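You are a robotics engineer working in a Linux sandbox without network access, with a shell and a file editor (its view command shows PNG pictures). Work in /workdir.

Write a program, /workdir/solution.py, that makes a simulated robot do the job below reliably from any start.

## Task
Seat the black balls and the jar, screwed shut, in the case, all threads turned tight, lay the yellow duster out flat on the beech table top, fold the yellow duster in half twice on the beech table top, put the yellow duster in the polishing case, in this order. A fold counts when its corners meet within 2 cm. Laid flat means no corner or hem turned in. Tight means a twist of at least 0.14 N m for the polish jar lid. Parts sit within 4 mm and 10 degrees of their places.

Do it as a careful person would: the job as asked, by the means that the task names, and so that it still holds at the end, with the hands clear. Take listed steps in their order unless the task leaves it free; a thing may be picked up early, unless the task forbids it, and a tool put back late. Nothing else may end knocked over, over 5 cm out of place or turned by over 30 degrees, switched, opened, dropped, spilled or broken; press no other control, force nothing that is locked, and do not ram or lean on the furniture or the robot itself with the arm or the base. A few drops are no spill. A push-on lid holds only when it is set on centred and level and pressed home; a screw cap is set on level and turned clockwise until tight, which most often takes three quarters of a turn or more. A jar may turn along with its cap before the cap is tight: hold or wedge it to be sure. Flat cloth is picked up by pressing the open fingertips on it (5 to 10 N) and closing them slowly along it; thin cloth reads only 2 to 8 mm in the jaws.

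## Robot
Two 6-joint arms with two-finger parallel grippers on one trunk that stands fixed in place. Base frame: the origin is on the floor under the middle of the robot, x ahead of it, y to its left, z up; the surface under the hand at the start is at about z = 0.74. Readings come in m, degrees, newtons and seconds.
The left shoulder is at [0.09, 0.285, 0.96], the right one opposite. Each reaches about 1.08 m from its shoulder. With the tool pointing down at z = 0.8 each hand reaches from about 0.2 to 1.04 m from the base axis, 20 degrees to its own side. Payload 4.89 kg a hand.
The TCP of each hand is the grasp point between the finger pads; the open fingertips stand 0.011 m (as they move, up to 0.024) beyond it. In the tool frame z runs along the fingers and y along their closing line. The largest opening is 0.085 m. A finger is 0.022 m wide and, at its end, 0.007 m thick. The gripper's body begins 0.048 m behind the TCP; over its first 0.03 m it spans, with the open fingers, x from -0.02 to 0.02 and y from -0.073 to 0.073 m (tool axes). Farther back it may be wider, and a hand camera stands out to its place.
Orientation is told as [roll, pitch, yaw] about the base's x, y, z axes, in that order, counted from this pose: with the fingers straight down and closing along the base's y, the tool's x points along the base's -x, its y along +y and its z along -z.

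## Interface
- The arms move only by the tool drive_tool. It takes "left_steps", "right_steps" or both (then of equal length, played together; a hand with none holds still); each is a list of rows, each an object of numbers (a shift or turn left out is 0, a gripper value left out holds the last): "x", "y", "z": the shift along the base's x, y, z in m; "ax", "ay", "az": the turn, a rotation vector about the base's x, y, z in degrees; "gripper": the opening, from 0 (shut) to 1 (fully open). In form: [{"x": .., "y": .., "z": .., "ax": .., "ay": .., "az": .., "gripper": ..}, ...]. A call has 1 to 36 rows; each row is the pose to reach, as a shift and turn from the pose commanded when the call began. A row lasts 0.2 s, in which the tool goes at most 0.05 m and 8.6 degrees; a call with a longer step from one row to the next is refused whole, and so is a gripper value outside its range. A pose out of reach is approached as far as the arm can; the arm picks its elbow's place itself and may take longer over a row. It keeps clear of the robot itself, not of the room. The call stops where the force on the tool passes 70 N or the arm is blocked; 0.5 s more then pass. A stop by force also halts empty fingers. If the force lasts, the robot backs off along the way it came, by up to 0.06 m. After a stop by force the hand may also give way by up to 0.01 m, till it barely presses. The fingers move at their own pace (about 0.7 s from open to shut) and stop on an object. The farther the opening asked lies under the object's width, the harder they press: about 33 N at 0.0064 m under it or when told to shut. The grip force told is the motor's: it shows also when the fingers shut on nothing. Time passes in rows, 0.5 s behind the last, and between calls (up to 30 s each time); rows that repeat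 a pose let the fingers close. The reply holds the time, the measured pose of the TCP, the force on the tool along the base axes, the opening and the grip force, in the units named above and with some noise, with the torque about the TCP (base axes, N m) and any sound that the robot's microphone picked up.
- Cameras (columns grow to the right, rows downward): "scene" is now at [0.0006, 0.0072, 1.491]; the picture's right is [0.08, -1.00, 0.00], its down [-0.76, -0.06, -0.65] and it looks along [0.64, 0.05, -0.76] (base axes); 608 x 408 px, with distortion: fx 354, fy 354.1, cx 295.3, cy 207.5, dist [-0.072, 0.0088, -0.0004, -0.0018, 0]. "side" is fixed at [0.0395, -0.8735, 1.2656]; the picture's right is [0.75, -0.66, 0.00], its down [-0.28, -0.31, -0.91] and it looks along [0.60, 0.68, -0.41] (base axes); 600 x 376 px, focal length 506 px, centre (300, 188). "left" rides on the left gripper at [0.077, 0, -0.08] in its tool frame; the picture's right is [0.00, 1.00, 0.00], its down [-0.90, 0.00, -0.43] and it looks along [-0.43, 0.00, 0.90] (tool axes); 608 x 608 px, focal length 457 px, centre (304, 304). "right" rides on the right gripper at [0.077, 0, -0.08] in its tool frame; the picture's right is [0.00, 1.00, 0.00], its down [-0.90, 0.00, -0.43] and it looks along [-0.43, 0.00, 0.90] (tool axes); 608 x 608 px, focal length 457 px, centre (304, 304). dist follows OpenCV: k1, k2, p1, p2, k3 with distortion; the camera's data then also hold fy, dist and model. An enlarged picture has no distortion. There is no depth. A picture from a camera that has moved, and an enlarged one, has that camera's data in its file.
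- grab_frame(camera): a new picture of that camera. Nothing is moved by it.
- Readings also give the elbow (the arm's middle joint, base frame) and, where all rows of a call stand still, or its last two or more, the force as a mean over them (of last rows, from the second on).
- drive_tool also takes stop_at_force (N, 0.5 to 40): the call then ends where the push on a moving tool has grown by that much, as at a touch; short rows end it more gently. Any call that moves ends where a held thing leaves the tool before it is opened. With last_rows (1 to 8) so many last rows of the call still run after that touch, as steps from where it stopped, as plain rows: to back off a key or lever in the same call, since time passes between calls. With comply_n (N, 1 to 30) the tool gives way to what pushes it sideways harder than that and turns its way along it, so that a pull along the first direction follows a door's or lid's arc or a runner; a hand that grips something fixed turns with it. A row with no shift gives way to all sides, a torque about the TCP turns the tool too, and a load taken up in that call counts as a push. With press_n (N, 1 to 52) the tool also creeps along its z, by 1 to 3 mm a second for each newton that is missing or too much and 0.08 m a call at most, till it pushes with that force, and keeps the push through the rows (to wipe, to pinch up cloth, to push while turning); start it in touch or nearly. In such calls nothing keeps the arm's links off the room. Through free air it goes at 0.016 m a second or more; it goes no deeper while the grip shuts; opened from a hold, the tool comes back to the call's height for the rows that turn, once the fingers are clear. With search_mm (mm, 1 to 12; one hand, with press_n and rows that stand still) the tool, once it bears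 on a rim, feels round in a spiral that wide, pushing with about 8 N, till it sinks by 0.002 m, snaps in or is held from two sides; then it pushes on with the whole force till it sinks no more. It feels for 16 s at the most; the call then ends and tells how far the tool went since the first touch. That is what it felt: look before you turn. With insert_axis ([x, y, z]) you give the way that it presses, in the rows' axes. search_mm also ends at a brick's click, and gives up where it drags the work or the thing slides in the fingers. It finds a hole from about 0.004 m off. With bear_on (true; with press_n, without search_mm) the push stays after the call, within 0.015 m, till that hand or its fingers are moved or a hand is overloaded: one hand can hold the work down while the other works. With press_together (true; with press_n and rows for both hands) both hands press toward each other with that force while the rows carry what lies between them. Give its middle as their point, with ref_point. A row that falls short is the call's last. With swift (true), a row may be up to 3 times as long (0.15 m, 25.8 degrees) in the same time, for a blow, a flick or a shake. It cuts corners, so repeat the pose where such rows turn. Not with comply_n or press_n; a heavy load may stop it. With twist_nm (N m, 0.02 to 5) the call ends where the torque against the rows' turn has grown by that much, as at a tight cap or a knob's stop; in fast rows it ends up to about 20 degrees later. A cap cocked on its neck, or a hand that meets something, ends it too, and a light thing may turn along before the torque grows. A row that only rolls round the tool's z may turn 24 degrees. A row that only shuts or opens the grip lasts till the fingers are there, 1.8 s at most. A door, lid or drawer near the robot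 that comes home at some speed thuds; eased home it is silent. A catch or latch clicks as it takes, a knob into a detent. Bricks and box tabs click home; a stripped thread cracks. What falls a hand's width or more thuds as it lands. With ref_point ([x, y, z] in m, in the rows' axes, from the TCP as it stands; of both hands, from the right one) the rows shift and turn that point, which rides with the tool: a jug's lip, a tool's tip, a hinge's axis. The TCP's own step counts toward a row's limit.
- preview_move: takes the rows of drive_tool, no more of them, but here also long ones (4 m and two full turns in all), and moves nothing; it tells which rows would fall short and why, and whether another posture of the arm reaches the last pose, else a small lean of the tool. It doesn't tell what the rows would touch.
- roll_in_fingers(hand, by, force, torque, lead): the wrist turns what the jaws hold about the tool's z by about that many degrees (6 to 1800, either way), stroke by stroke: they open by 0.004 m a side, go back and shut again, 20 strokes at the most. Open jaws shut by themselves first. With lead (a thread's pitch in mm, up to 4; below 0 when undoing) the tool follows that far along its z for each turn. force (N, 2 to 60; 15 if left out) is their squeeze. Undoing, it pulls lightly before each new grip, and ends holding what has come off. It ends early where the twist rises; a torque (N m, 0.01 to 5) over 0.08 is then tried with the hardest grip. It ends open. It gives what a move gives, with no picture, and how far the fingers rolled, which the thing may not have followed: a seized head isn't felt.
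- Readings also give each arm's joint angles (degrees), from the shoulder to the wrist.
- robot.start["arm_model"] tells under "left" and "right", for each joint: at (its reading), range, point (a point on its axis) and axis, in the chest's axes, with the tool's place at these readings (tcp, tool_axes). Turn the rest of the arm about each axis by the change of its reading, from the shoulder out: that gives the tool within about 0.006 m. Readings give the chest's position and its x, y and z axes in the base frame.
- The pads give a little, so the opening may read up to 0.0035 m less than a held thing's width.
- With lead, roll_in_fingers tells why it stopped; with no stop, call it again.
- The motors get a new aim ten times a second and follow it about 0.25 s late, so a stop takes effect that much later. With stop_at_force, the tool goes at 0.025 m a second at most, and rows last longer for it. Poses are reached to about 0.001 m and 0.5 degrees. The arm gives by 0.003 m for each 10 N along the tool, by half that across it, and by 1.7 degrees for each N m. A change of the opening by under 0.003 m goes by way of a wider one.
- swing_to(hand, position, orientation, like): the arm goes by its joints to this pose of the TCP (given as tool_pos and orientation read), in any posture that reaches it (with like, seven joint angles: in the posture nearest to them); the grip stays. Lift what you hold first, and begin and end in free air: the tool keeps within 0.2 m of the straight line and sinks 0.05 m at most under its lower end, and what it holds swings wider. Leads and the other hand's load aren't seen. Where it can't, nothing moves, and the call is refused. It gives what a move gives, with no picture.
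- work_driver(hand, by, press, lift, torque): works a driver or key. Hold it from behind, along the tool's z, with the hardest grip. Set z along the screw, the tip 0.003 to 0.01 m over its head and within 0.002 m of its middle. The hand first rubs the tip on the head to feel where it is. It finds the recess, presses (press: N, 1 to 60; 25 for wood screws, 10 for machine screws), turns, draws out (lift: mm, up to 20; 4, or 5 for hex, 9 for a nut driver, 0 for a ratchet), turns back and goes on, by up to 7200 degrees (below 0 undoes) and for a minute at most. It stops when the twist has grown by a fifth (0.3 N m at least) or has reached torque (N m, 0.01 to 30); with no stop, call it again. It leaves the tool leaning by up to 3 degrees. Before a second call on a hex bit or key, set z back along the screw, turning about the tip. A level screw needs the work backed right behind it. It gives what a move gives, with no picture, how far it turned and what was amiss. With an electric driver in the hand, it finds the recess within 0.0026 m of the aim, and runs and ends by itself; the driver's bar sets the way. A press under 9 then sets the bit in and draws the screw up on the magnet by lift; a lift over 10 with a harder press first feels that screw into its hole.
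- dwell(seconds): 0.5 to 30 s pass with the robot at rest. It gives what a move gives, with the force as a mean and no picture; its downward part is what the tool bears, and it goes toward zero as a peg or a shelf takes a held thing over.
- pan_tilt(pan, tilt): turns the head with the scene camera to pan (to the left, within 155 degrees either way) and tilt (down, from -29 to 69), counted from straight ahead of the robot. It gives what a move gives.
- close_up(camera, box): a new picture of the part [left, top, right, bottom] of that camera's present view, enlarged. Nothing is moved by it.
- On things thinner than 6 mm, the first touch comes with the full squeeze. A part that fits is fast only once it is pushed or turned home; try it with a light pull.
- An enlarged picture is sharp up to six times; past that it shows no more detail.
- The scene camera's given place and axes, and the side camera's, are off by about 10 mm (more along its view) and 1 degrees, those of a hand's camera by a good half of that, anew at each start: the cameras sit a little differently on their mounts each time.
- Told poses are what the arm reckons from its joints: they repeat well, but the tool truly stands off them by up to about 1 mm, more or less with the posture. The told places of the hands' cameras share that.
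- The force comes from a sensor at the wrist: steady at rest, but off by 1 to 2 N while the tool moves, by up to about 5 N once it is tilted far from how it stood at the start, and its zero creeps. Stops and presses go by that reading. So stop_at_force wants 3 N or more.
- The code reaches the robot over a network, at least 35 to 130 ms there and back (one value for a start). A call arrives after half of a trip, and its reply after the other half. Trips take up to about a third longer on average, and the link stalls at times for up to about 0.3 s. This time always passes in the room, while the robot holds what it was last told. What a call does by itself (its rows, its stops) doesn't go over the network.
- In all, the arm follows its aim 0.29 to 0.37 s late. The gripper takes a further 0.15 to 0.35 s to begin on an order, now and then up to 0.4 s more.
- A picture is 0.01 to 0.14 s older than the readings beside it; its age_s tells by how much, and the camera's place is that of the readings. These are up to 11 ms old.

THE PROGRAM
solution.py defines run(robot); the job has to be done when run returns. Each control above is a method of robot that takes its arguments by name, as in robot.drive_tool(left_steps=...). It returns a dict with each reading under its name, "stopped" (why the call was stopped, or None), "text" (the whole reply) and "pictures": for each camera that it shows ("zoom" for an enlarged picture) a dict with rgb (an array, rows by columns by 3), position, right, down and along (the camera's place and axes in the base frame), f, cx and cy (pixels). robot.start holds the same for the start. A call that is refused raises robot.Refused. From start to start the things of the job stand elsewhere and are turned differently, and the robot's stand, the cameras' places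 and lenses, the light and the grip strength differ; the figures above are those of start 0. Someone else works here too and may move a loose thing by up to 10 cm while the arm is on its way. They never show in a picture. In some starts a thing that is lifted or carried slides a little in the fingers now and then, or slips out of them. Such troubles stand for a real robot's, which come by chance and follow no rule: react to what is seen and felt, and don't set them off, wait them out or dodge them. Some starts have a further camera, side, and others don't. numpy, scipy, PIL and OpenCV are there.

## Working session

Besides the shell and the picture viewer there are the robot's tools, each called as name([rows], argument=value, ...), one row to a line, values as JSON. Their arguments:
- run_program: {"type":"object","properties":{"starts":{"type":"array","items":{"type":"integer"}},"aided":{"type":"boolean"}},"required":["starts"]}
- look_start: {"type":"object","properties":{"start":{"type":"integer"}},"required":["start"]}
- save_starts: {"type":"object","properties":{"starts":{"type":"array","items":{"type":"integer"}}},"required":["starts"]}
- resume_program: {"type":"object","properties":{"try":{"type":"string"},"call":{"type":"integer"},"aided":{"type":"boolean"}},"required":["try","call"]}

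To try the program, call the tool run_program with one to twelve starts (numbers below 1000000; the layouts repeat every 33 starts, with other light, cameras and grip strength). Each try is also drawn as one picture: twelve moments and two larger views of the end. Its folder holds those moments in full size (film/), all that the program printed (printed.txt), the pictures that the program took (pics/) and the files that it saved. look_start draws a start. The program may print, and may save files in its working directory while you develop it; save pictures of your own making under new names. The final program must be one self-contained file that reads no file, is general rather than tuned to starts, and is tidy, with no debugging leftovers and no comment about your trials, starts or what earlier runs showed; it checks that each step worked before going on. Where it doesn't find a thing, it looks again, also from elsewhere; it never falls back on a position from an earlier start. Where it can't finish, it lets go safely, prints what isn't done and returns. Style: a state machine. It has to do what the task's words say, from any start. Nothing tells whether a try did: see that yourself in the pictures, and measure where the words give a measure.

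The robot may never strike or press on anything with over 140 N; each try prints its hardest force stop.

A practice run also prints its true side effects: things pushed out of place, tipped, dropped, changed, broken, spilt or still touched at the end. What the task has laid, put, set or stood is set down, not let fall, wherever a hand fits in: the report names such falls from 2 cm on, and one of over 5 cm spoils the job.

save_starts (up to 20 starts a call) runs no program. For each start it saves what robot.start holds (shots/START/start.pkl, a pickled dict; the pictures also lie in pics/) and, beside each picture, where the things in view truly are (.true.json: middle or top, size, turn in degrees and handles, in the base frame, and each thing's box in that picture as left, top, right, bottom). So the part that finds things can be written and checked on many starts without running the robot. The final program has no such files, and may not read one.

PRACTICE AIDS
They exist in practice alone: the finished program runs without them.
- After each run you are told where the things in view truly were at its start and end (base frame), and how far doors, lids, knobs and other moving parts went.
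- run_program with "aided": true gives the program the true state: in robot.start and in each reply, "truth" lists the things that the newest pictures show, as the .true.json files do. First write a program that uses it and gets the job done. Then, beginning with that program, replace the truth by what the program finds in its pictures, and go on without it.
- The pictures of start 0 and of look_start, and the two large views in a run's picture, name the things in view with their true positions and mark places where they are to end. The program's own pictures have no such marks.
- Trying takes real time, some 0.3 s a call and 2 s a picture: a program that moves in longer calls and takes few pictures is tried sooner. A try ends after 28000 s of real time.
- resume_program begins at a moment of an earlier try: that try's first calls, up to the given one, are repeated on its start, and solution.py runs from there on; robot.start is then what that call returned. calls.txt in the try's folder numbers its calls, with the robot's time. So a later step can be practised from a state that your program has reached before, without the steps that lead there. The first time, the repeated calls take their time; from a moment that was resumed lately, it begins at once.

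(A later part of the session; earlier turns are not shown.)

```bash
cd /workdir && cat src/a_core.py src/b_view.py
```

```text
"""Packs the polishing case: both balls, the jar screwed shut, then the duster, spread and folded twice.

Lengths are in metres and angles in degrees, in the base frame. A pose is (x, y, z, yaw, lean_x, lean_y):
the TCP, the tool's turn about the vertical, and the horizontal way and amount by which the fingers lean.
"""
import contextlib
import enum
import functools
import itertools
import math
from collections import Counter, namedtuple

import cv2
import numpy as np
from scipy import ndimage
from scipy.optimize import least_squares, minimize
from scipy.spatial.distance import cdist
from scipy.spatial.transform import Rotation

HANDS = ("left", "right")
OTHER = {"left": "right", "right": "left"}
UP = np.array([0.0, 0.0, 1.0])

# The robot
TOOL_DOWN = np.diag([-1.0, 1.0, -1.0])
CAMERA_PLACE = np.array([0.077, 0.0, -0.08])
CAMERA_AXES = np.array([[0.0, 1.0, 0.0], [-0.9026, 0.0, -0.4305], [-0.4305, 0.0, 0.9026]]).T
FULL_OPEN = 0.085
FINGER_HALF_WIDTH = 0.011
TRUNK_ROOM = 0.33
ROW_KEYS = ("x", "y", "z", "ax", "ay", "az")
MAX_ROWS = 36

# The things
TABLE_Z = 0.74
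BALL_RADIUS = 0.0064
REST_LIFT = 0.0048
JAR_FLATS, JAR_SHOULDER, JAR_HEIGHT, NECK_RADIUS, POLISH_RADIUS = 0.042, 0.034, 0.045, 0.0165, 0.0147
LID_RADIUS, LID_HEIGHT, THREAD_DEPTH = 0.0205, 0.012, 0.005
CASE_HALF, CASE_HEIGHT, CASE_FLOOR = np.array([0.1385, 0.1043]), 0.020, 0.005
TRAY_AT, TRAY_HALF = np.array([-0.034, 0.0]), 0.0975
POCKET_AT = np.array([0.0922, 0.0])
SOCKETS_AT = np.array([[0.0922, 0.07], [0.0922, -0.07]])
DUSTER_SIDE = 0.293


class Setback(Exception):
    """A step did not work out; the state machine recovers and tries it again."""


class Missing(Setback):
    """A part was looked for from all sides, in vain."""


# ---------------------------------------------------------------- geometry

def unit(vector):
    return vector / max(math.hypot(*vector), 1e-9)


def distance(a, b):
    return math.dist(a, b)


def heading(angle):
    return np.array([np.cos(np.radians(angle)), np.sin(np.radians(angle))])


def bearing(vector):
    return math.degrees(math.atan2(vector[1], vector[0]))


def wrap(angle, period=360.0):
    return (angle + period / 2) % period - period / 2


def above(points, height):
    """Points of the plan at a height over the table."""
    points = np.asarray(points, float)[..., :2]
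    return np.concatenate([points, np.full(points.shape[:-1] + (1,), TABLE_Z + height)], axis=-1)


def ring(centre, radius, count=24, start=0.0):
    return np.asarray(centre)[:2] + radius * heading(start + np.arange(count) * 360 / count).T


def rectangle(half):
    return np.array([[1, 1], [-1, 1], [-1, -1], [1, -1]]) * half


def midpoints(corners):
    return (corners + np.roll(corners, 1, axis=0)) / 2


def divided(rows, parts=4):
    """The rows, with others set in evenly between them."""
    return np.vstack([rows[:1]] + [np.linspace(a, b, parts + 1)[1:] for a, b in itertools.pairwise(rows)])


class Frame:
    """An origin and a direction in the plan."""

    def __init__(self, origin, angle):
        self.origin, self.angle = np.array(origin, float), float(angle)
        self.axes = np.array([heading(angle), heading(angle + 90)])

    def to_base(self, points):
        return self.origin + np.asarray(points) @ self.axes

    def to_local(self, points):
        return (np.asarray(points)[..., :2] - self.origin) @ self.axes.T


def rotation(vector):
    return cv2.Rodrigues(np.radians(vector))[0]


def tool_axes(pose):
    return rotation([pose[5], -pose[4], 0.0]) @ rotation([0.0, 0.0, pose[3]]) @ TOOL_DOWN


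def turn_between(pose, goal):
    return Rotation.from_matrix(tool_axes(goal) @ tool_axes(pose).T).as_rotvec(degrees=True)


def shifted(pose, shift):
    moved = np.array(pose, float)
    moved[:len(shift)] += shift
    return moved


def raised(pose, rise):
    return shifted(pose, UP * rise)


def tip_length(width):
    """How far the fingertips stand beyond the TCP; they swing on an arc as they close."""
    return 0.057 * np.sqrt(1 - (width / 0.114 - 0.103) ** 2) - 0.0329


def pose_with(offset, point, yaw, lean=(0.0, 0.0)):
    """The pose that brings a place given in tool axes to a point."""
    pose = np.r_[point, yaw, lean]
    return shifted(pose, -tool_axes(pose) @ offset)


def place_of(offset, pose):
    return pose[:3] + tool_axes(pose) @ offset


TIP = UP * tip_length(0.0)


# ---------------------------------------------------------------- arms

class Arm:
    """Reach and outline of one arm, taken from the robot's own joint model."""

    def __init__(self, model, chest):
        point, axis = np.array(model["point"]) + chest, np.array(model["axis"])
        tcp = np.array(model["tcp"]) + chest
        self.base = point[0]
        self.upper = np.linalg.norm(np.cross(point[3] - point[1], axis[1]))
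        self.fore = np.linalg.norm(np.cross(point[4] - point[3], axis[1]))
        self.inset = (point[5] - point[0]) @ axis[1]
        self.knuckle = abs((point[6] - point[5]) @ axis[5])
        self.tool = abs((tcp - point[5]) @ axis[6])

    def azimuth(self, point):
        out = np.asarray(point)[:2] - self.base[:2]
        return bearing(out) - np.degrees(math.asin(self.inset / max(math.hypot(*out), abs(self.inset))))

    def wrist(self, pose):
        """The three wrist joints, from the forearm's end to the tool's root."""
        along = tool_axes(pose)[:, 2]
        root = pose[:3] - self.tool * along
        x, y = heading(self.azimuth(root) + 90)
        middle = root - self.knuckle * unit(np.array([-along[2] * y, along[2] * x, along[0] * y - along[1] * x]))
        return middle - (self.inset * x, self.inset * y, 0.0), middle, root

    def wrist_is_clear(self, pose, height=-TABLE_Z):
        """Whether the wrist's joints keep off the trunk, and this high over the table."""
        return all(math.hypot(x, y) > TRUNK_ROOM and z > TABLE_Z + height for x, y, z in self.wrist(pose))

    def spare(self, pose):
        """The stretch that the arm has left at a pose; below zero it is out of reach."""
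        end, middle, root = self.wrist(pose)
        roughly = pose[3] - self.azimuth(root)
        roll = roughly + wrap(bearing((middle - root) @ tool_axes(pose)) - roughly)
        return self.upper + self.fore - 0.010 - distance(end, self.base) if abs(roll) < 165 else -1.0

    def leaning(self, offset, point, yaw, lean=(0.0, 0.0), most=60):
        """Like pose_with, leaning outward as much as it takes to reach; None if that is too much."""
        out = heading(self.azimuth(point))
        for more in range(0, most + 1, 2):
            pose = pose_with(offset, point, yaw, lean + more * out)
            if self.spare(pose) >= 0:
                return pose
        return None

    def pitching(self, offset, point, yaw, tilt=0.0, most=34):
        """Like leaning, but about the fingers' closing line only, which thus stays level."""
        sense = np.sign(heading(yaw) @ heading(self.azimuth(point))) or 1.0
        for pitch in np.arange(tilt * sense, most + 1, 2) * sense:
            pose = pose_with(offset, point, yaw, pitch * heading(yaw))
            if min(self.spare(pose), self.spare(raised(pose, 0.04))) >= 0:
                return pose
        return None

    def lifted(self, pose, height):
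        """A pose over the given one with the TCP at least this high, leaning as reach asks."""
        point = above(pose, max(height, pose[2] - TABLE_Z))
        reached = self.leaning(np.zeros(3), point, pose[3], pose[4:])
        return np.r_[point, pose[3:]] if reached is None else reached

    def spheres(self, pose):
        """Centres and radii of spheres that cover the forearm, wrist, gripper and camera."""
        end, middle, root = self.wrist(pose)
        span, way = distance(end, self.base), unit(end - self.base)
        along = (span ** 2 + self.upper ** 2 - self.fore ** 2) / (2 * span)
        elbow = self.base + along * way + np.sqrt(max(self.upper ** 2 - along ** 2, 0)) * unit(UP - way * way[2])
        gripper = np.array([[0, 0, 0.01], [0, 0.03, -0.03], [0, -0.03, -0.03], [0, 0.035, -0.065],
                            [0, -0.035, -0.065], CAMERA_PLACE, [0, 0, -0.11], [0, 0, -0.15], [0, 0, -0.19]])
        centres = np.vstack([np.linspace(elbow, end, 7), (end + middle) / 2, middle, root,
                             pose[:3] + gripper @ tool_axes(pose).T])
        return centres, np.r_[[0.06] * 10, 0.02, [0.027] * 4, 0.03, [0.048] * 3]


class Rig:
    """The robot's calls, with its latest readings and the hand cameras' true mounts."""

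    def __init__(self, robot):
        self.robot = robot
        self.readings = dict(robot.start)
        chest = np.array(robot.start["chest position"])
        self.arms = {hand: Arm(robot.start["arm_model"][hand], chest) for hand in HANDS}
        self.mounts = {hand: np.zeros(6) for hand in HANDS}
        self.facing = 0.0

    def call(self, name, **arguments):
        reply = getattr(self.robot, name)(**arguments)
        self.readings.update(reply)
        DBG.call(self, name, arguments, reply)  #DBG
        return reply

    def width(self, hand):
        return self.readings[hand + "_width"]

    def force(self, hand):
        return np.array(self.readings[hand + "_ft_force"])

    def pose(self, hand):
        position = np.array(self.readings[hand + "_tool_pos"])
        turn = Rotation.from_euler("xyz", self.readings[hand + "_orientation"], degrees=True)
        along = turn.apply(-UP)
        lean = unit(along[:2]) * np.degrees(np.arctan2(np.linalg.norm(along[:2]), -along[2]))
        upright = Rotation.from_rotvec([-lean[1], lean[0], 0.0], degrees=True) * turn
        azimuth = self.arms[hand].azimuth(position)
        return np.r_[position, azimuth + wrap(upright.as_rotvec(degrees=True)[2] - azimuth), lean]

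    def gap(self, poses):
        """The least room between the two arms at these poses."""
        (left, left_radii), (right, right_radii) = (self.arms[hand].spheres(poses[hand]) for hand in HANDS)
        return (cdist(left, right) - left_radii[:, None] - right_radii).min()

    def follow(self, paths, pace=0.045, turn_pace=7.5, width=None, **options):
        """Moves the hands together through their lists of poses; returns why that was stopped, or None."""
        tracks = {hand: [self.pose(hand)] for hand in paths}
        for goals in zip(*paths.values()):
            legs = [(track[-1], goal) for track, goal in zip(tracks.values(), goals)]
            length = max(max(distance(a[:3], b[:3]) / pace, distance(a[3:], b[3:]) / turn_pace) for a, b in legs)
            for track, (a, b) in zip(tracks.values(), legs):
                track.extend(np.linspace(a, b, int(length) + 2)[1:])
        done, last = 0, len(next(iter(tracks.values()))) - 1
        while done < last:
            end = min(done + MAX_ROWS, last)
            while any(distance(pose[3:], track[done][3:]) > 150
                      for track in tracks.values() for pose in track[done:end + 1]):
                end -= 1
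            steps = {hand + "_steps": [self.row(track[done], pose, width) for pose in track[done + 1:end + 1]]
                     for hand, track in tracks.items()}
            stopped = self.call("drive_tool", **steps, **options)["stopped"]
            if stopped:
                return stopped
            done = end
        return None

    @staticmethod
    def row(origin, pose, width):
        row = dict(zip(ROW_KEYS, np.r_[pose[:3] - origin[:3], turn_between(origin, pose)].tolist()))
        if width is not None:
            row["gripper"] = float(np.clip(width / FULL_OPEN, 0, 1))
        return row

    def move_all(self, paths, **options):
        """Like follow, for moves that have to arrive."""
        if any(pose is None for path in paths.values() for pose in path):
            raise Setback("a pose is out of reach")
        stopped = self.follow(paths, **options)
        if stopped:
            raise Setback(stopped)
        for hand, path in paths.items():
            if distance(self.pose(hand)[:3], path[-1][:3]) > 0.015:
                raise Setback(f"the {hand} hand fell short of its goal")

    def move(self, hand, *path, **options):
        self.move_all({hand: path}, **options)

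    def travel(self, goals, height=0.11, width=None):
        """Takes hands to poses by ways that keep this high over the table; a hand with none draws back."""
        if any(goal is None for goal in goals.values()):
            raise Setback("a pose is out of reach")
        ways = {hand: self.way_to(hand, goals.get(hand, self.rest(hand)), height) for hand in HANDS}
        crossings = zip(*(np.linspace(*way[:2], 12)[1:] for way in ways.values()))
        if goals and any(self.gap(dict(zip(HANDS, poses))) < 0.015 for poses in crossings):
            self.travel({})
            ways = {hand: self.way_to(hand, goal, height) for hand, goal in goals.items()}
        self.move_all(ways, width=width)

    def way_to(self, hand, goal, height):
        return [self.arms[hand].lifted(pose, height) for pose in (self.pose(hand), goal)] + [goal]

    def rest(self, hand):
        """A hand's pose on its own side, out of the other's way and view."""
        arm = self.arms[hand]
        place = above(arm.base[:2] + 0.48 * heading(self.facing + (15 if hand == "left" else -15)), 0.3)
        return np.r_[place, arm.azimuth(place), 0, 0]

    def touch(self, hand, depth, force=4.0):
        """Sinks by at most this depth; tells whether the tool met something."""
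        return bool(self.follow({hand: [raised(self.pose(hand), -depth)]}, pace=0.003, stop_at_force=force))

    def grip(self, hands, *widths, **options):
        rows = [{"gripper": float(np.clip(width / FULL_OPEN, 0, 1))} for width in widths]
        self.call("drive_tool", **{hand + "_steps": rows for hand in hands}, **options)

    def view(self, hand):
        picture = self.call("grab_frame", camera=hand)["pictures"][hand]
        return View.of_hand(picture, self.pose(hand), self.mounts[hand])

    def sighting(self, hand, point, reach, yaw=None, lean=(0.0, 0.0)):
        """The pose whose camera sees a point from this far, clear of the fingers."""
        arm = self.arms[hand]
        offset = CAMERA_PLACE + reach * CAMERA_AXES @ unit(np.array([0.0, -0.17, 1.0]))
        return arm.leaning(offset, point, arm.azimuth(point) if yaw is None else yaw, np.array(lean))

    def look(self, hand, point, reach, yaw=None, lean=(0.0, 0.0)):
        self.travel({hand: self.sighting(hand, point, reach, yaw, lean)}, width=FULL_OPEN)
        self.call("dwell", seconds=0.5)
        return self.view(hand)


# ---------------------------------------------------------------- pictures

class View:
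    """A picture with the place and lens of its camera."""

    def __init__(self, picture, position=None, axes=None):
        self.picture, self.rgb = picture, picture["rgb"]
        self.position = np.array(picture["position"]) if position is None else position
        self.axes = np.c_[picture["right"], picture["down"], picture["along"]] if axes is None else axes
        self.focal = np.array([picture["f"], picture.get("fy", picture["f"])])
        self.centre = np.array([picture["cx"], picture["cy"]]) - 0.5
        self.radial = np.array(picture.get("dist", (0.0, 0.0)))[:2]

    @classmethod
    def of_hand(cls, picture, pose, mount):
        axes = tool_axes(pose) @ CAMERA_AXES @ Rotation.from_rotvec(mount[3:]).as_matrix()
        return cls(picture, place_of(CAMERA_PLACE + mount[:3], pose), axes)

    def bulge(self, rays):
        square = np.minimum((rays ** 2).sum(axis=-1, keepdims=True), 2.0)
        return 1 + self.radial[0] * square + self.radial[1] * square ** 2

    def project(self, points):
        local = (points - self.position) @ self.axes
        rays = local[..., :2] / np.maximum(local[..., 2:], 1e-3)
        return (rays * self.bulge(rays) * self.focal + self.centre).astype(np.float32)

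    def ground(self, pixels, height=0.0):
        """Where the rays through these pixels come to a height over the table."""
        seen = rays = (np.asarray(pixels, float) - self.centre) / self.focal
        for _ in range(4):
            rays = seen / self.bulge(rays)
        rays = rays @ self.axes.T[:2] + self.axes[:, 2]
        return self.position[:2] + rays[..., :2] * (TABLE_Z + height - self.position[2]) / rays[..., 2:]

    def shows(self, points):
        pixels = self.project(points)
        return ((pixels >= 0) & (pixels <= np.array(self.rgb.shape[1::-1]) - 1)).all(axis=-1)

    def sample(self, points):
        """The picture's green at a list of points in space."""
        return ndimage.map_coordinates(self.rgb[..., 1], self.project(points).T[::-1], order=1, output=np.float32)


class Plan:
    """A view redrawn to scale as seen from above, with its colours told relative to the table's wood."""

    def __init__(self, view, centre, half, scale, height=0.0):
        self.view, self.scale, self.corner = view, scale, np.asarray(centre)[:2] - half
        steps = np.arange(int(2 * half / scale))
        self.points = self.to_base(np.stack(np.meshgrid(steps, steps), axis=-1))
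        pixels = view.project(above(self.points, height))
        self.seen = ((pixels >= 0) & (pixels <= np.array(view.rgb.shape[1::-1]) - 1)).all(axis=-1)
        self.rgb = cv2.remap(view.rgb, pixels, None, cv2.INTER_LINEAR, borderMode=cv2.BORDER_REPLICATE)
        self.light, self.red, self.yellow = np.moveaxis(tones(self.rgb) - wood_tone(view.rgb), -1, 0)

    def to_base(self, cells):
        return self.corner + np.asarray(cells) * self.scale

    def to_cells(self, points):
        return np.round((np.asarray(points)[..., :2] - self.corner) / self.scale).astype(np.int32)

    def inside(self, polygon):
        return cv2.fillPoly(np.zeros(self.seen.shape, np.uint8), [self.to_cells(polygon)], 1) > 0

    def at(self, image, points):
        cells = np.clip(self.to_cells(points), 0, len(image) - 1)
        return image[cells[..., 1], cells[..., 0]]

    def disc(self, size):
        cells = int(size / self.scale) // 2 * 2 + 1
        return cv2.getStructuringElement(cv2.MORPH_ELLIPSE, (cells, cells))

    def blobs(self, mask, speck=0.0, crack=0.0):
        """The outlines of a mask's patches, largest first, with cracks closed and specks left out."""
        mask = cv2.morphologyEx(mask.astype(np.uint8), cv2.MORPH_CLOSE, self.disc(crack))
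        mask = cv2.morphologyEx(mask, cv2.MORPH_OPEN, self.disc(speck))
        contours = cv2.findContours(mask, cv2.RETR_EXTERNAL, cv2.CHAIN_APPROX_NONE)[0]
        outlines = [self.to_base(contour[:, 0]) for contour in contours if cv2.contourArea(contour) > 0]
        return sorted(outlines, key=area, reverse=True)

    def wood(self):
        return self.seen & (self.light > -0.6) & (abs(self.red) < 0.13) & (abs(self.yellow - 0.02) < 0.22)


def tones(rgb):
    """Logarithms of green, of red over green and of green over blue."""
    red, green, blue = np.moveaxis(np.log(cv2.GaussianBlur(rgb.astype(np.float32), (0, 0), 0.8) + 8), -1, 0)
    return np.stack([green, red - green, green - blue], axis=-1)


def wood_tone(rgb):
    """The tones of the light, warm wood in a picture, whatever the camera's exposure and cast."""
    values = tones(rgb)[::3, ::3].reshape(-1, 3)
    light, red, yellow = values.T
    warm = values[(red > 0.02) & (red < 0.42) & (yellow > 0.17) & (yellow < 0.68) & (yellow > red) & (light > 4.4)]
    if len(warm) < 50:
        return np.array([5.15, 0.21, 0.37], np.float32)
    return np.median(warm[warm[:, 0] > np.percentile(warm[:, 0], 95) - 0.4], axis=0)


def area(outline):
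    return cv2.contourArea(np.float32(outline))


def centroid(outline):
    moments = cv2.moments(np.float32(outline) * 1000)
    return np.array([moments["m10"], moments["m01"]]) / moments["m00"] / 1000


def resampled(outline, step):
    closed = np.vstack([outline, outline[:1]])
    run = np.r_[0, np.cumsum(np.linalg.norm(np.diff(closed, axis=0), axis=1))]
    marks = np.arange(0, run[-1], step)
    return np.c_[np.interp(marks, run, closed[:, 0]), np.interp(marks, run, closed[:, 1])]


def hull(points):
    return cv2.convexHull(np.float32(points))[:, 0].astype(float)


def depth_in(outline, point):
    """How far a point lies inside an outline; below zero outside it."""
    return cv2.pointPolygonTest(np.float32(outline), (float(point[0]), float(point[1])), True)


def box_around(outline, towards):
    """The frame and half sizes of the least rectangle round an outline, with its x axis nearest a bearing."""
    centre, _, angle = cv2.minAreaRect(np.float32(outline) * 1000)
    frame = Frame(np.array(centre) / 1000, towards + wrap(angle - towards, 90))
    return frame, abs(frame.to_local(outline)).max(axis=0)
```

```bash
cd /workdir && cat src/c_find.py src/d_parts.py src/e_duster.py src/f_bench.py
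```

```text
# ---------------------------------------------------------------- camera mounts and the table

def wood_grain(view, centre):
    plan = Plan(view, centre, 0.24, 0.0008)
    grain = cv2.GaussianBlur(plan.light, (0, 0), 0.8) - cv2.GaussianBlur(plan.light, (0, 0), 6)
    bare = cv2.morphologyEx((plan.wood() & (plan.red < 0.08)).astype(np.uint8), cv2.MORPH_CLOSE, plan.disc(0.008))
    return plan, grain, cv2.erode(bare, np.ones((41, 41), np.uint8))


def grain_matches(first, second, search, half=16):
    """The pixels at which two views show the same marks in the wood."""
    (plan, grain, bare), (other_plan, other_grain, other_bare) = first, second
    edge = half + search
    shared = np.pad((bare & other_bare)[edge:-edge, edge:-edge], edge)
    marks = cv2.goodFeaturesToTrack(grain, 50, 0.03, 15, mask=shared, blockSize=11)
    pairs = []
    for u, v in [] if marks is None else marks[:, 0].astype(int):
        fit = cv2.matchTemplate(other_grain[v - edge:v + edge + 1, u - edge:u + edge + 1],
                                grain[v - half:v + half + 1, u - half:u + half + 1], cv2.TM_CCOEFF_NORMED)
        _, peak, _, (a, b) = cv2.minMaxLoc(fit)
        if peak > 0.65 and min(a, b) > 0 and max(a, b) < 2 * search:
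            before, after = np.array([fit[b, a - 1], fit[b - 1, a]]), np.array([fit[b, a + 1], fit[b + 1, a]])
            fraction = (before - after) / (before + after - 2 * peak - 1e-6) / 2
            pairs.append([(u, v), fraction + (u + a - search, v + b - search)])
    points = above(plan.to_base(np.reshape(pairs, (-1, 2, 2))), 0.0)
    return plan.view.project(points[:, 0]), other_plan.view.project(points[:, 1])


def find_mount(shots, centre):
    """The shift and turn of a hand camera that make its pictures of the table agree, or None."""
    mount = np.zeros(6)
    for search in (36, 10, 5):
        grains = [wood_grain(View.of_hand(picture, pose, mount), centre) for picture, pose in shots]
        matches = [(i, j, *grain_matches(grains[i], grains[j], search))
                   for i, j in itertools.combinations(range(len(shots)), 2)]

        def misfit(trial):
            views = [View.of_hand(picture, pose, trial) for picture, pose in shots]
            return np.concatenate([(views[i].ground(a) - views[j].ground(b)).ravel() for i, j, a, b in matches]
                                  + [0.02 * trial]) * 1000

        for tolerance in (3.0, 0.5):
            mount = least_squares(misfit, mount, loss="cauchy", f_scale=tolerance, x_scale=0.01).x
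    errors = abs(misfit(mount))
    DBG.log("mount", mount, len(errors), np.median(errors))  #DBG
    return mount if (errors < 0.6).sum() > max(80, 0.6 * len(errors)) else None


def find_table(views):
    """The frame (x away from the robot) and half sizes of as much table top as the views show, or None."""
    plans = [Plan(view, (0.5, 0.0), 1.2, 0.004) for view in views]
    blobs = plans[0].blobs(np.any([plan.wood() for plan in plans], axis=0), speck=0.05)
    blobs = [blob for blob in blobs if area(blob) > 0.015 and cdist(blob[::4], blobs[0][::4]).min() < 0.25]
    if sum(map(area, blobs)) < 0.2:
        return None
    outline = hull(np.vstack(blobs))
    frame, half = box_around(outline, bearing(centroid(outline)))
    if half[0] > half[1]:
        frame, half = box_around(outline, frame.angle + 90 * np.sign(frame.axes[1] @ frame.origin))
    return frame, half - 0.005



# ---------------------------------------------------------------- the case and the parts in pictures

def hexagon(centre, flats, corner_bearing):
    return ring(centre, flats / np.sqrt(3), 6, corner_bearing)


def case_rims():
    """Points along the case's outer edge and its tray's rim, and the ways outward from them."""
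    figures = rectangle(CASE_HALF), TRAY_AT + rectangle(TRAY_HALF)
    marks = [(point, heading(bearing(b - a) + 90)) for figure in figures
             for a, b in zip(figure, np.roll(figure, 1, axis=0))
             for point in np.linspace(a, b, int(distance(a, b) / 0.003))[1:-1]]
    return np.moveaxis(marks, 1, 0)


RIM_POINTS, RIM_OUTWARD = case_rims()


def rim_contrast(view, case, spread):
    """How much lighter the picture is just outside the case's rims than just inside them."""
    outer, inner = (above(case.to_base(RIM_POINTS + side * RIM_OUTWARD), CASE_HEIGHT) for side in (spread, -spread))
    shown = view.shows(outer)
    step = np.log((view.sample(outer) + 8) / (view.sample(inner) + 8))
    return np.tanh(np.maximum(step[shown], 0) / 0.6).sum() / max(shown.sum(), 100)


def fit_case(view, case):
    """The case's frame near a rough one, and how clearly its rims show there."""
    def moved(change):
        return Frame(case.origin + change[:2] / 1000, case.angle + change[2] / 2)

    change, grid = np.zeros(3), np.mgrid[-4:5, -4:5, -1.6:1.7:0.8].reshape(3, -1).T
    for step, spread in ((3, 0.002), (1, 0.0007)):
        change = max(change + step * grid, key=lambda trial: rim_contrast(view, moved(trial), spread + 0.0005))
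        simplex = change + np.vstack([np.zeros(3), np.eye(3)]) * spread * 600
        change = minimize(lambda trial: -rim_contrast(view, moved(trial), spread), change, method="Nelder-Mead",
                          options={"initial_simplex": simplex, "xatol": 0.05, "fatol": 0.001}).x
    return moved(change), rim_contrast(view, moved(change), 0.0012)


def find_case(view, table):
    """The case's frame, with x toward its pocket, if a view shows all of it; else None."""
    plan = Plan(view, table.origin, 0.7, 0.002, CASE_HEIGHT)
    walnut = plan.seen & (plan.light < -0.55) & (abs(plan.red - 0.14) < 0.16) & (abs(plan.yellow + 0.02) < 0.18)
    for outline in plan.blobs(walnut, speck=0.014, crack=0.006):
        box, half = box_around(outline, table.angle)
        if abs(np.sort(half)[::-1] - CASE_HALF).max() < 0.015:
            lengthwise = box.angle + 90 * (half[1] > half[0])
            case, clarity = max((fit_case(view, Frame(box.origin, wrap(lengthwise + turn))) for turn in (0, 180)),
                                key=lambda fit: fit[1])
            DBG.log("case", case.origin, case.angle, clarity)  #DBG
            if clarity > 0.33:
                return case
    return None


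def ball_mask(plan):
    ground = ndimage.grey_closing(plan.light, size=int(0.02 / plan.scale))
    black = (plan.light < -0.8) & (plan.red + plan.yellow < -0.2) & (plan.red > -0.5)
    return ndimage.binary_fill_holes(black | (ground > -0.5) & (plan.light < ground - 0.7))


def polish_mask(plan):
    return (plan.light > -1.7) & (abs(plan.red - 0.04) < 0.125) & (plan.yellow < -0.15)


def glaze_mask(plan):
    return (plan.light > -0.7) & (plan.yellow < -0.15)


def lid_mask(plan):
    return plan.red > 0.33


# A part is found by a round mark of one colour: its mask, its radius, and how high over the part's foot it lies.
# The fingers take the part where it has this width, with their tips at this height over its foot.
# Seated, its foot is at this height and its mark shows within this play of the seat.
Part = namedtuple("Part", "name mask radius mark height width tips seated play")
BALL = Part("ball", ball_mask, 0.0057, 0.007, 2 * BALL_RADIUS, 2 * BALL_RADIUS, 0.0018, 0.0156, 0.0045)
JAR = Part("jar", polish_mask, POLISH_RADIUS, JAR_HEIGHT, JAR_HEIGHT, JAR_FLATS, 0.019, 0.005, 0.0035)
FALLEN_JAR = Part("fallen jar", glaze_mask, 0.027, JAR_FLATS / 2, JAR_FLATS, 0.047, 0.012, 0.0, 0.0)
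LID = Part("lid", lid_mask, LID_RADIUS, 0.0105, LID_HEIGHT, 2 * LID_RADIUS, 0.0025, 0.045, 0.006)


def find_marks(view, part, centre, half, foot=0.0):
    """The places, nearest the centre first, where a view shows such a part, if its foot is at this height."""
    plan = Plan(view, centre, half, min(half / 250, 0.001), foot + part.mark)
    places = []
    for outline in plan.blobs(plan.seen & part.mask(plan), speck=0.5 * part.radius, crack=0.002):
        size = np.sqrt(area(outline) / np.pi)
        place = centroid(outline)
        spokes = np.linalg.norm(outline - place, axis=1)
        if 0.7 < size / part.radius < 1.35 and spokes.min() > 0.55 * spokes.max():
            around = ring(place, 1.15 * size + 0.001)
            walled = plan.at((plan.red < -0.08) & (plan.light > -1.5), around).mean() > 0.25
            if plan.at(plan.seen, around).all() and (walled or part is not JAR):
                places.append(place)
    return sorted(places, key=lambda place: distance(place, centre[:2]))


def on_rest(view, place):
    """Whether a ball lies on the green rest."""
    plan = Plan(view, place, 0.03, 0.001, BALL_RADIUS)
    return plan.at(plan.red < -0.55, ring(place, 0.012)).mean() > 0.5


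def jar_agreement(plan, height, *solids):
    """How well some convex solids, each given by its corners, cover what is pale in a plan drawn at this height."""
    covered = [plan.inside(hull(plan.view.ground(plan.view.project(solid), height))) for solid in solids]
    return np.clip(-(plan.yellow[np.any(covered, axis=0)] + 0.12) / 0.08, -1, 1).sum()


def jar_corner(view, place):
    """The bearing of one of the six corners of the standing jar."""
    height = place[2] + JAR_SHOULDER
    plan = Plan(view, place, 0.05, 0.0003, height)
    bodies = (np.vstack([above(hexagon(place, JAR_FLATS, angle), level) for level in (place[2], height)])
              for angle in range(60))
    agreements = [jar_agreement(plan, height, body) for body in bodies]
    return float(np.argmax(ndimage.gaussian_filter1d(agreements, 2.0, mode="wrap")))


def fallen_jar_frame(view, place):
    """The middle of the body of the jar that lies on a flat, with x toward its neck."""
    height = place[2] + JAR_FLATS / 2
    plan = Plan(view, place, 0.06, 0.0005, height)
    body = np.array([(x, *point) for x in (0, JAR_SHOULDER) for point in hexagon((0, 0), JAR_FLATS, 0)])
    neck = np.array([(x, *point) for x in (0, JAR_HEIGHT) for point in ring((0, 0), NECK_RADIUS)])

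    def placed(trial):
        return Frame(place[:2] + trial[:2] / 3000, trial[2])

    def misfit(trial):
        return -jar_agreement(plan, height, *(np.c_[placed(trial).to_base(solid[:, :2] - (JAR_SHOULDER / 2, 0)),
                                                    TABLE_Z + height + solid[:, 2]] for solid in (body, neck)))

    simplexes = (np.vstack([np.zeros(3), 12 * np.eye(3)]) + angle * UP for angle in range(0, 360, 30))
    fits = [minimize(misfit, simplex[0], method="Nelder-Mead", options={"initial_simplex": simplex, "maxfev": 100})
            for simplex in simplexes]
    return placed(min(fits, key=lambda fit: fit.fun).x)


def slide_between(before, after, rim, search=30):
    """By how many pixels a held part, with this rim in the first view, has moved in the second."""
    first, second = (np.float32(np.pad(tones(view.rgb) * (0.15, 1, 1), [(search, search)] * 2 + [(0, 0)], "edge"))
                     for view in (before, after))
    left, top, width, height = cv2.boundingRect(before.project(rim))
    fit = cv2.matchTemplate(second[top:, left:][:height + 2 * search, :width + 2 * search],
                            first[top + search:, left + search:][:height, :width], cv2.TM_CCOEFF_NORMED)
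    DBG.log("slide", np.subtract(cv2.minMaxLoc(fit)[3], search), fit.max())  #DBG
    return distance(cv2.minMaxLoc(fit)[3], (search, search))

# ---------------------------------------------------------------- the duster in pictures

Tip = namedtuple("Tip", "point inward merit")
# Limits of neatness: the least and the most for the short and the long sides, the deepest dent at the cloth's own
# corners, and how deep an upper layer's edge may lie inside the outline near them.
Limits = namedtuple("Limits", "least most dent step")
FLAT = Limits((0.284, 0.284), (0.304, 0.304), 0.009, math.inf)
HALVED = Limits((0.138, 0.255), (0.153, 0.304), 0.016, 0.015)
QUARTERED = Limits((0.128, 0.137), (0.156, 0.158), 0.0085, 0.015)
STOWED = Limits((0.09, 0.12), (0.17, 0.175), 0.018, 0.025)


def duster_mask(plan):
    tint = plan.yellow - plan.red
    possible = plan.seen & (plan.red > -0.25) & (plan.light > -2.0)
    surely = tint[possible & (tint > 0.28)]
    return possible & (tint > (np.clip(0.35 * np.median(surely), 0.14, 0.25) if len(surely) else 0.25))


def line_filter(angle):
    """A filter that tells by how much a thin line at this angle is darker than its sides."""
    along, across = Frame((0, 0), angle).to_local(np.mgrid[-10:11, -10:11].T).T
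    weight = np.exp(-along ** 2 / 50 - across ** 2 / 3)
    kernel = weight * (across ** 2 - np.average(across ** 2, weights=weight))
    return np.float32(kernel / kernel[kernel > 0].sum())


def line_through(points):
    """The middle of a run of points, its direction from first to last, and their scatter about that line."""
    middle = points.mean(axis=0)
    _, spread, axes = np.linalg.svd(points - middle, full_matrices=False)
    return middle, axes[0] * np.sign(axes[0] @ (points[-1] - points[0])), spread[1] / np.sqrt(len(points))


def crossing(first, second):
    along = np.linalg.lstsq(np.c_[first[1], -second[1]], second[0] - first[0], rcond=None)[0][0]
    return first[0] + along * first[1]


class Shape:
    """The outline of the duster as it lies."""

    def __init__(self, outline, plan):
        self.plan = plan
        self.outline = resampled(ndimage.gaussian_filter1d(outline, 1.0, axis=0, mode="wrap"), 0.001)
        self.centre = centroid(outline)
        self.cover = area(outline) / DUSTER_SIDE ** 2

    def is_whole(self):
        """Whether the outline keeps clear of the picture's edges and of the robot's own parts."""
        plan = self.plan
        hidden = (~plan.seen | (plan.light < -0.7) & (plan.yellow < -0.12)).astype(np.uint8)
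        hidden = cv2.dilate(cv2.morphologyEx(hidden, cv2.MORPH_OPEN, plan.disc(0.012)), plan.disc(0.008))
        return plan.at(hidden, self.outline).sum() < 8

    def way_round(self, a, b):
        """The length of the shorter way along the outline from one point to another."""
        steps = np.ptp(cdist([a, b], self.outline).argmin(axis=1))
        return min(steps, len(self.outline) - steps) / 1000

    def skew(self, index, first, last):
        """How far the outline is off square at one of its points, judged over this range of steps either way."""
        back, ahead = (line_through(self.outline[(index + sense * np.arange(first, last)) % len(self.outline)])[1]
                       for sense in (-1, 1))
        return min(abs(abs(wrap(bearing(back) - bearing(ahead))) - 87), 60)

    def tips(self):
        """The outline's points, each with the log of its chance to be a corner of the cloth: square and even."""
        inner = ndimage.binary_erosion(self.plan.inside(self.outline), iterations=4)
        cloth, shade = self.plan.points[inner], (self.plan.light + self.plan.red / 2)[inner]
        back, ahead = (np.roll(self.outline, shift, axis=0) - self.outline for shift in (12, -12))
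        bend = np.linalg.norm(back + ahead, axis=1)
        tips = []
        for index in np.flatnonzero((bend > 0.006) & (bend == ndimage.maximum_filter1d(bend, 17, mode="wrap"))):
            point, inward = self.outline[index], unit(back[index] + ahead[index])
            near = shade[cdist([point], cloth)[0] < 0.035]
            if len(near) and depth_in(self.outline, point + 0.004 * inward) > 0:
                doubt = 0.022 * self.skew(index, 4, 32) + 0.039 * self.skew(index, 3, 16)
                doubt += 0.9 * np.log((near.std() + 0.001) / 0.11)
                tips.append(Tip(point, inward, -np.logaddexp(0, doubt)))
        return tips

    def corners(self):
        """The corners of the four-sided figure that the outline's sides follow, anticlockwise."""
        frame, half = box_around(self.outline, 0.0)
        local = frame.to_local(self.outline) / half
        sides = []
        for angle in (0, 90, 180, 270):
            out, along = local @ heading(angle), abs(local @ heading(angle + 90))
            sides.append(line_through(self.outline[(out > along) & (along < 0.8)]))
        return np.array([crossing(sides[i], sides[(i + 1) % 4]) for i in range(4)])

    def points(self):
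        """The points of the outline that reach farthest toward those corners."""
        return self.outline[((self.corners() - self.centre) @ self.outline.T).argmax(axis=1)]

    def dents(self):
        """How far the outline falls short of those corners."""
        return np.array([-depth_in(self.outline, corner) for corner in self.corners()])

    def inner_edges(self):
        """The points inside the outline at which the edge of an upper layer throws its line of shadow."""
        plan = self.plan
        light = np.log(plan.rgb[..., :2].sum(axis=-1, dtype=np.float32) + 16)
        lines = np.max([cv2.filter2D(light, -1, line_filter(angle)) for angle in range(0, 180, 15)], axis=0)
        return plan.points[(lines > 0.055) & ndimage.binary_erosion(plan.inside(self.outline), iterations=4)]

    def fault(self, spines, limits):
        """By how much this misses some limits, as the duster halved with a spine toward each of these bearings."""
        if not 0.8 < self.cover * 2 ** len(spines) < 1.2:
            return math.inf
        corners, edges = self.corners(), self.inner_edges()
        sides = np.sort(np.linalg.norm(corners - np.roll(corners, 1, axis=0), axis=1))
        own = np.argsort(corners @ sum(map(heading, spines), np.zeros(2)))[:4 >> len(spines)]
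        dent = self.dents()[own].max()
        step = max((depth_in(corners, at) for at in edges[cdist(edges, corners[own]).min(axis=1) < 0.06]), default=0.0)
        DBG.note(sides=sides, dent=dent, step=step)  #DBG
        return max(*(limits.least - sides[::2]), *(sides[1::2] - limits.most), dent - limits.dent, step - limits.step)


def find_duster(view, centre, half=0.34, scale=0.001):
    """The duster's shape in a view, or None."""
    plan = Plan(view, centre, half, scale, height=0.002)
    blobs = plan.blobs(duster_mask(plan), speck=0.003, crack=0.003)
    return Shape(blobs[0], plan) if blobs and area(blobs[0]) > 0.003 else None


# ---------------------------------------------------------------- looking about

class Bench:
    """What is known of the table and the case, and the ways to look at them."""

    def __init__(self, rig):
        self.rig = rig
        self.table = self.half = self.case = None
        self.views = []
        self.calibrated = set()

    def find_table(self, attempt):
        rig = self.rig
        views = [View(rig.robot.start["pictures"]["scene"])]
        if attempt:
            for pan in (-50, 50, 0):
                rig.call("pan_tilt", pan=pan, tilt=58 - 8 * attempt)
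                views.append(View(rig.call("grab_frame", camera="scene")["pictures"]["scene"]))
        found = find_table(views)
        if found is None:
            raise Setback("the table is not in sight")
        self.table, self.half = found
        rig.facing = self.table.angle

    def on_table(self, point, margin):
        """The nearest point that lies this far inside the table's edges."""
        limit = self.half - margin
        return self.table.to_base(np.clip(self.table.to_local(point), -limit, limit))

    def calibrate(self, attempt):
        """Finds how each hand camera sits, from the grain of the table seen from five sides."""
        rig = self.rig
        for hand in [hand for hand in HANDS if hand not in self.calibrated]:
            arm = rig.arms[hand]
            way = heading(bearing(self.table.origin - arm.base[:2]) + 15 * (0, 1, -1)[attempt % 3])
            spot = above(self.on_table(arm.base[:2] + (0.55 + 0.04 * attempt) * way, 0.14), 0.0)
            out = arm.azimuth(spot)
            shots = []
            for turn, reach, lean in ((0, 0.36, (0, 0)), (-75, 0.28, (0, 12)), (0, 0.27, (-15, 0)),
                                      (10, 0.30, (14, 0)), (75, 0.28, (0, -12))):
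                view = rig.look(hand, spot, reach, out + turn, Frame((0, 0), out).to_base(lean))
                shots.append((view.picture, rig.pose(hand)))
            mount = find_mount(shots, spot)
            if mount is None:
                raise Setback(f"the {hand} camera's pictures do not agree")
            rig.mounts[hand] = mount
            self.calibrated.add(hand)

    def nearer_hand(self, point):
        return min(HANDS, key=lambda hand: distance(self.rig.arms[hand].base[:2], point[:2]))

    def overview(self, point, reach, turn=0.0, lean=0.0):
        """A view of a point of the table by the nearer hand, turned and leaning outward by so much."""
        hand = self.nearer_hand(point)
        azimuth = self.rig.arms[hand].azimuth(point)
        return self.rig.look(hand, above(point, 0.0), reach, azimuth + turn, lean * heading(azimuth))

    def survey(self, attempt=0):
        """Takes pictures of the whole table top, and finds its edges and the case in them."""
        spots = np.array([[-0.4, 0.55], [-0.4, -0.05], [-0.4, -0.6]]) + 0.15 * heading(120 * attempt) * (attempt > 0)
        self.views = [self.overview(spot, 0.55) for spot in self.table.to_base(spots * self.half)]
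        self.table, self.half = find_table(self.views) or (self.table, self.half)
        case = next(filter(None, (find_case(view, self.table) for view in self.views[::-1])), None)
        if case is None:
            raise Setback("the case is not in sight")
        self.case = case

    def search_views(self):
        """Yields views of the table: those at hand, then new ones, then closer ones from other sides."""
        yield from self.views[::-1]
        self.survey()
        yield from self.views[::-1]
        for along, depth in itertools.product(np.linspace(-0.8, 0.8, 5), (-0.55, 0.4)):
            yield self.overview(self.table.to_base(self.half * (depth, along)), 0.36, turn=60 * np.sign(depth))

    def see_case(self):
        """Measures the case anew; returns a close view of its seats."""
        for _ in range(2):
            view = self.overview(self.case.to_base(POCKET_AT - (0.015, 0)), 0.26)
            case, clarity = fit_case(view, self.case)
            DBG.log("case", case.origin, case.angle, clarity); DBG.pics[-1]["tag"] = "case"  #DBG
            if clarity > 0.33:
                self.case = case
                return view
            self.survey()
        raise Setback("the case's rims do not show")
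```

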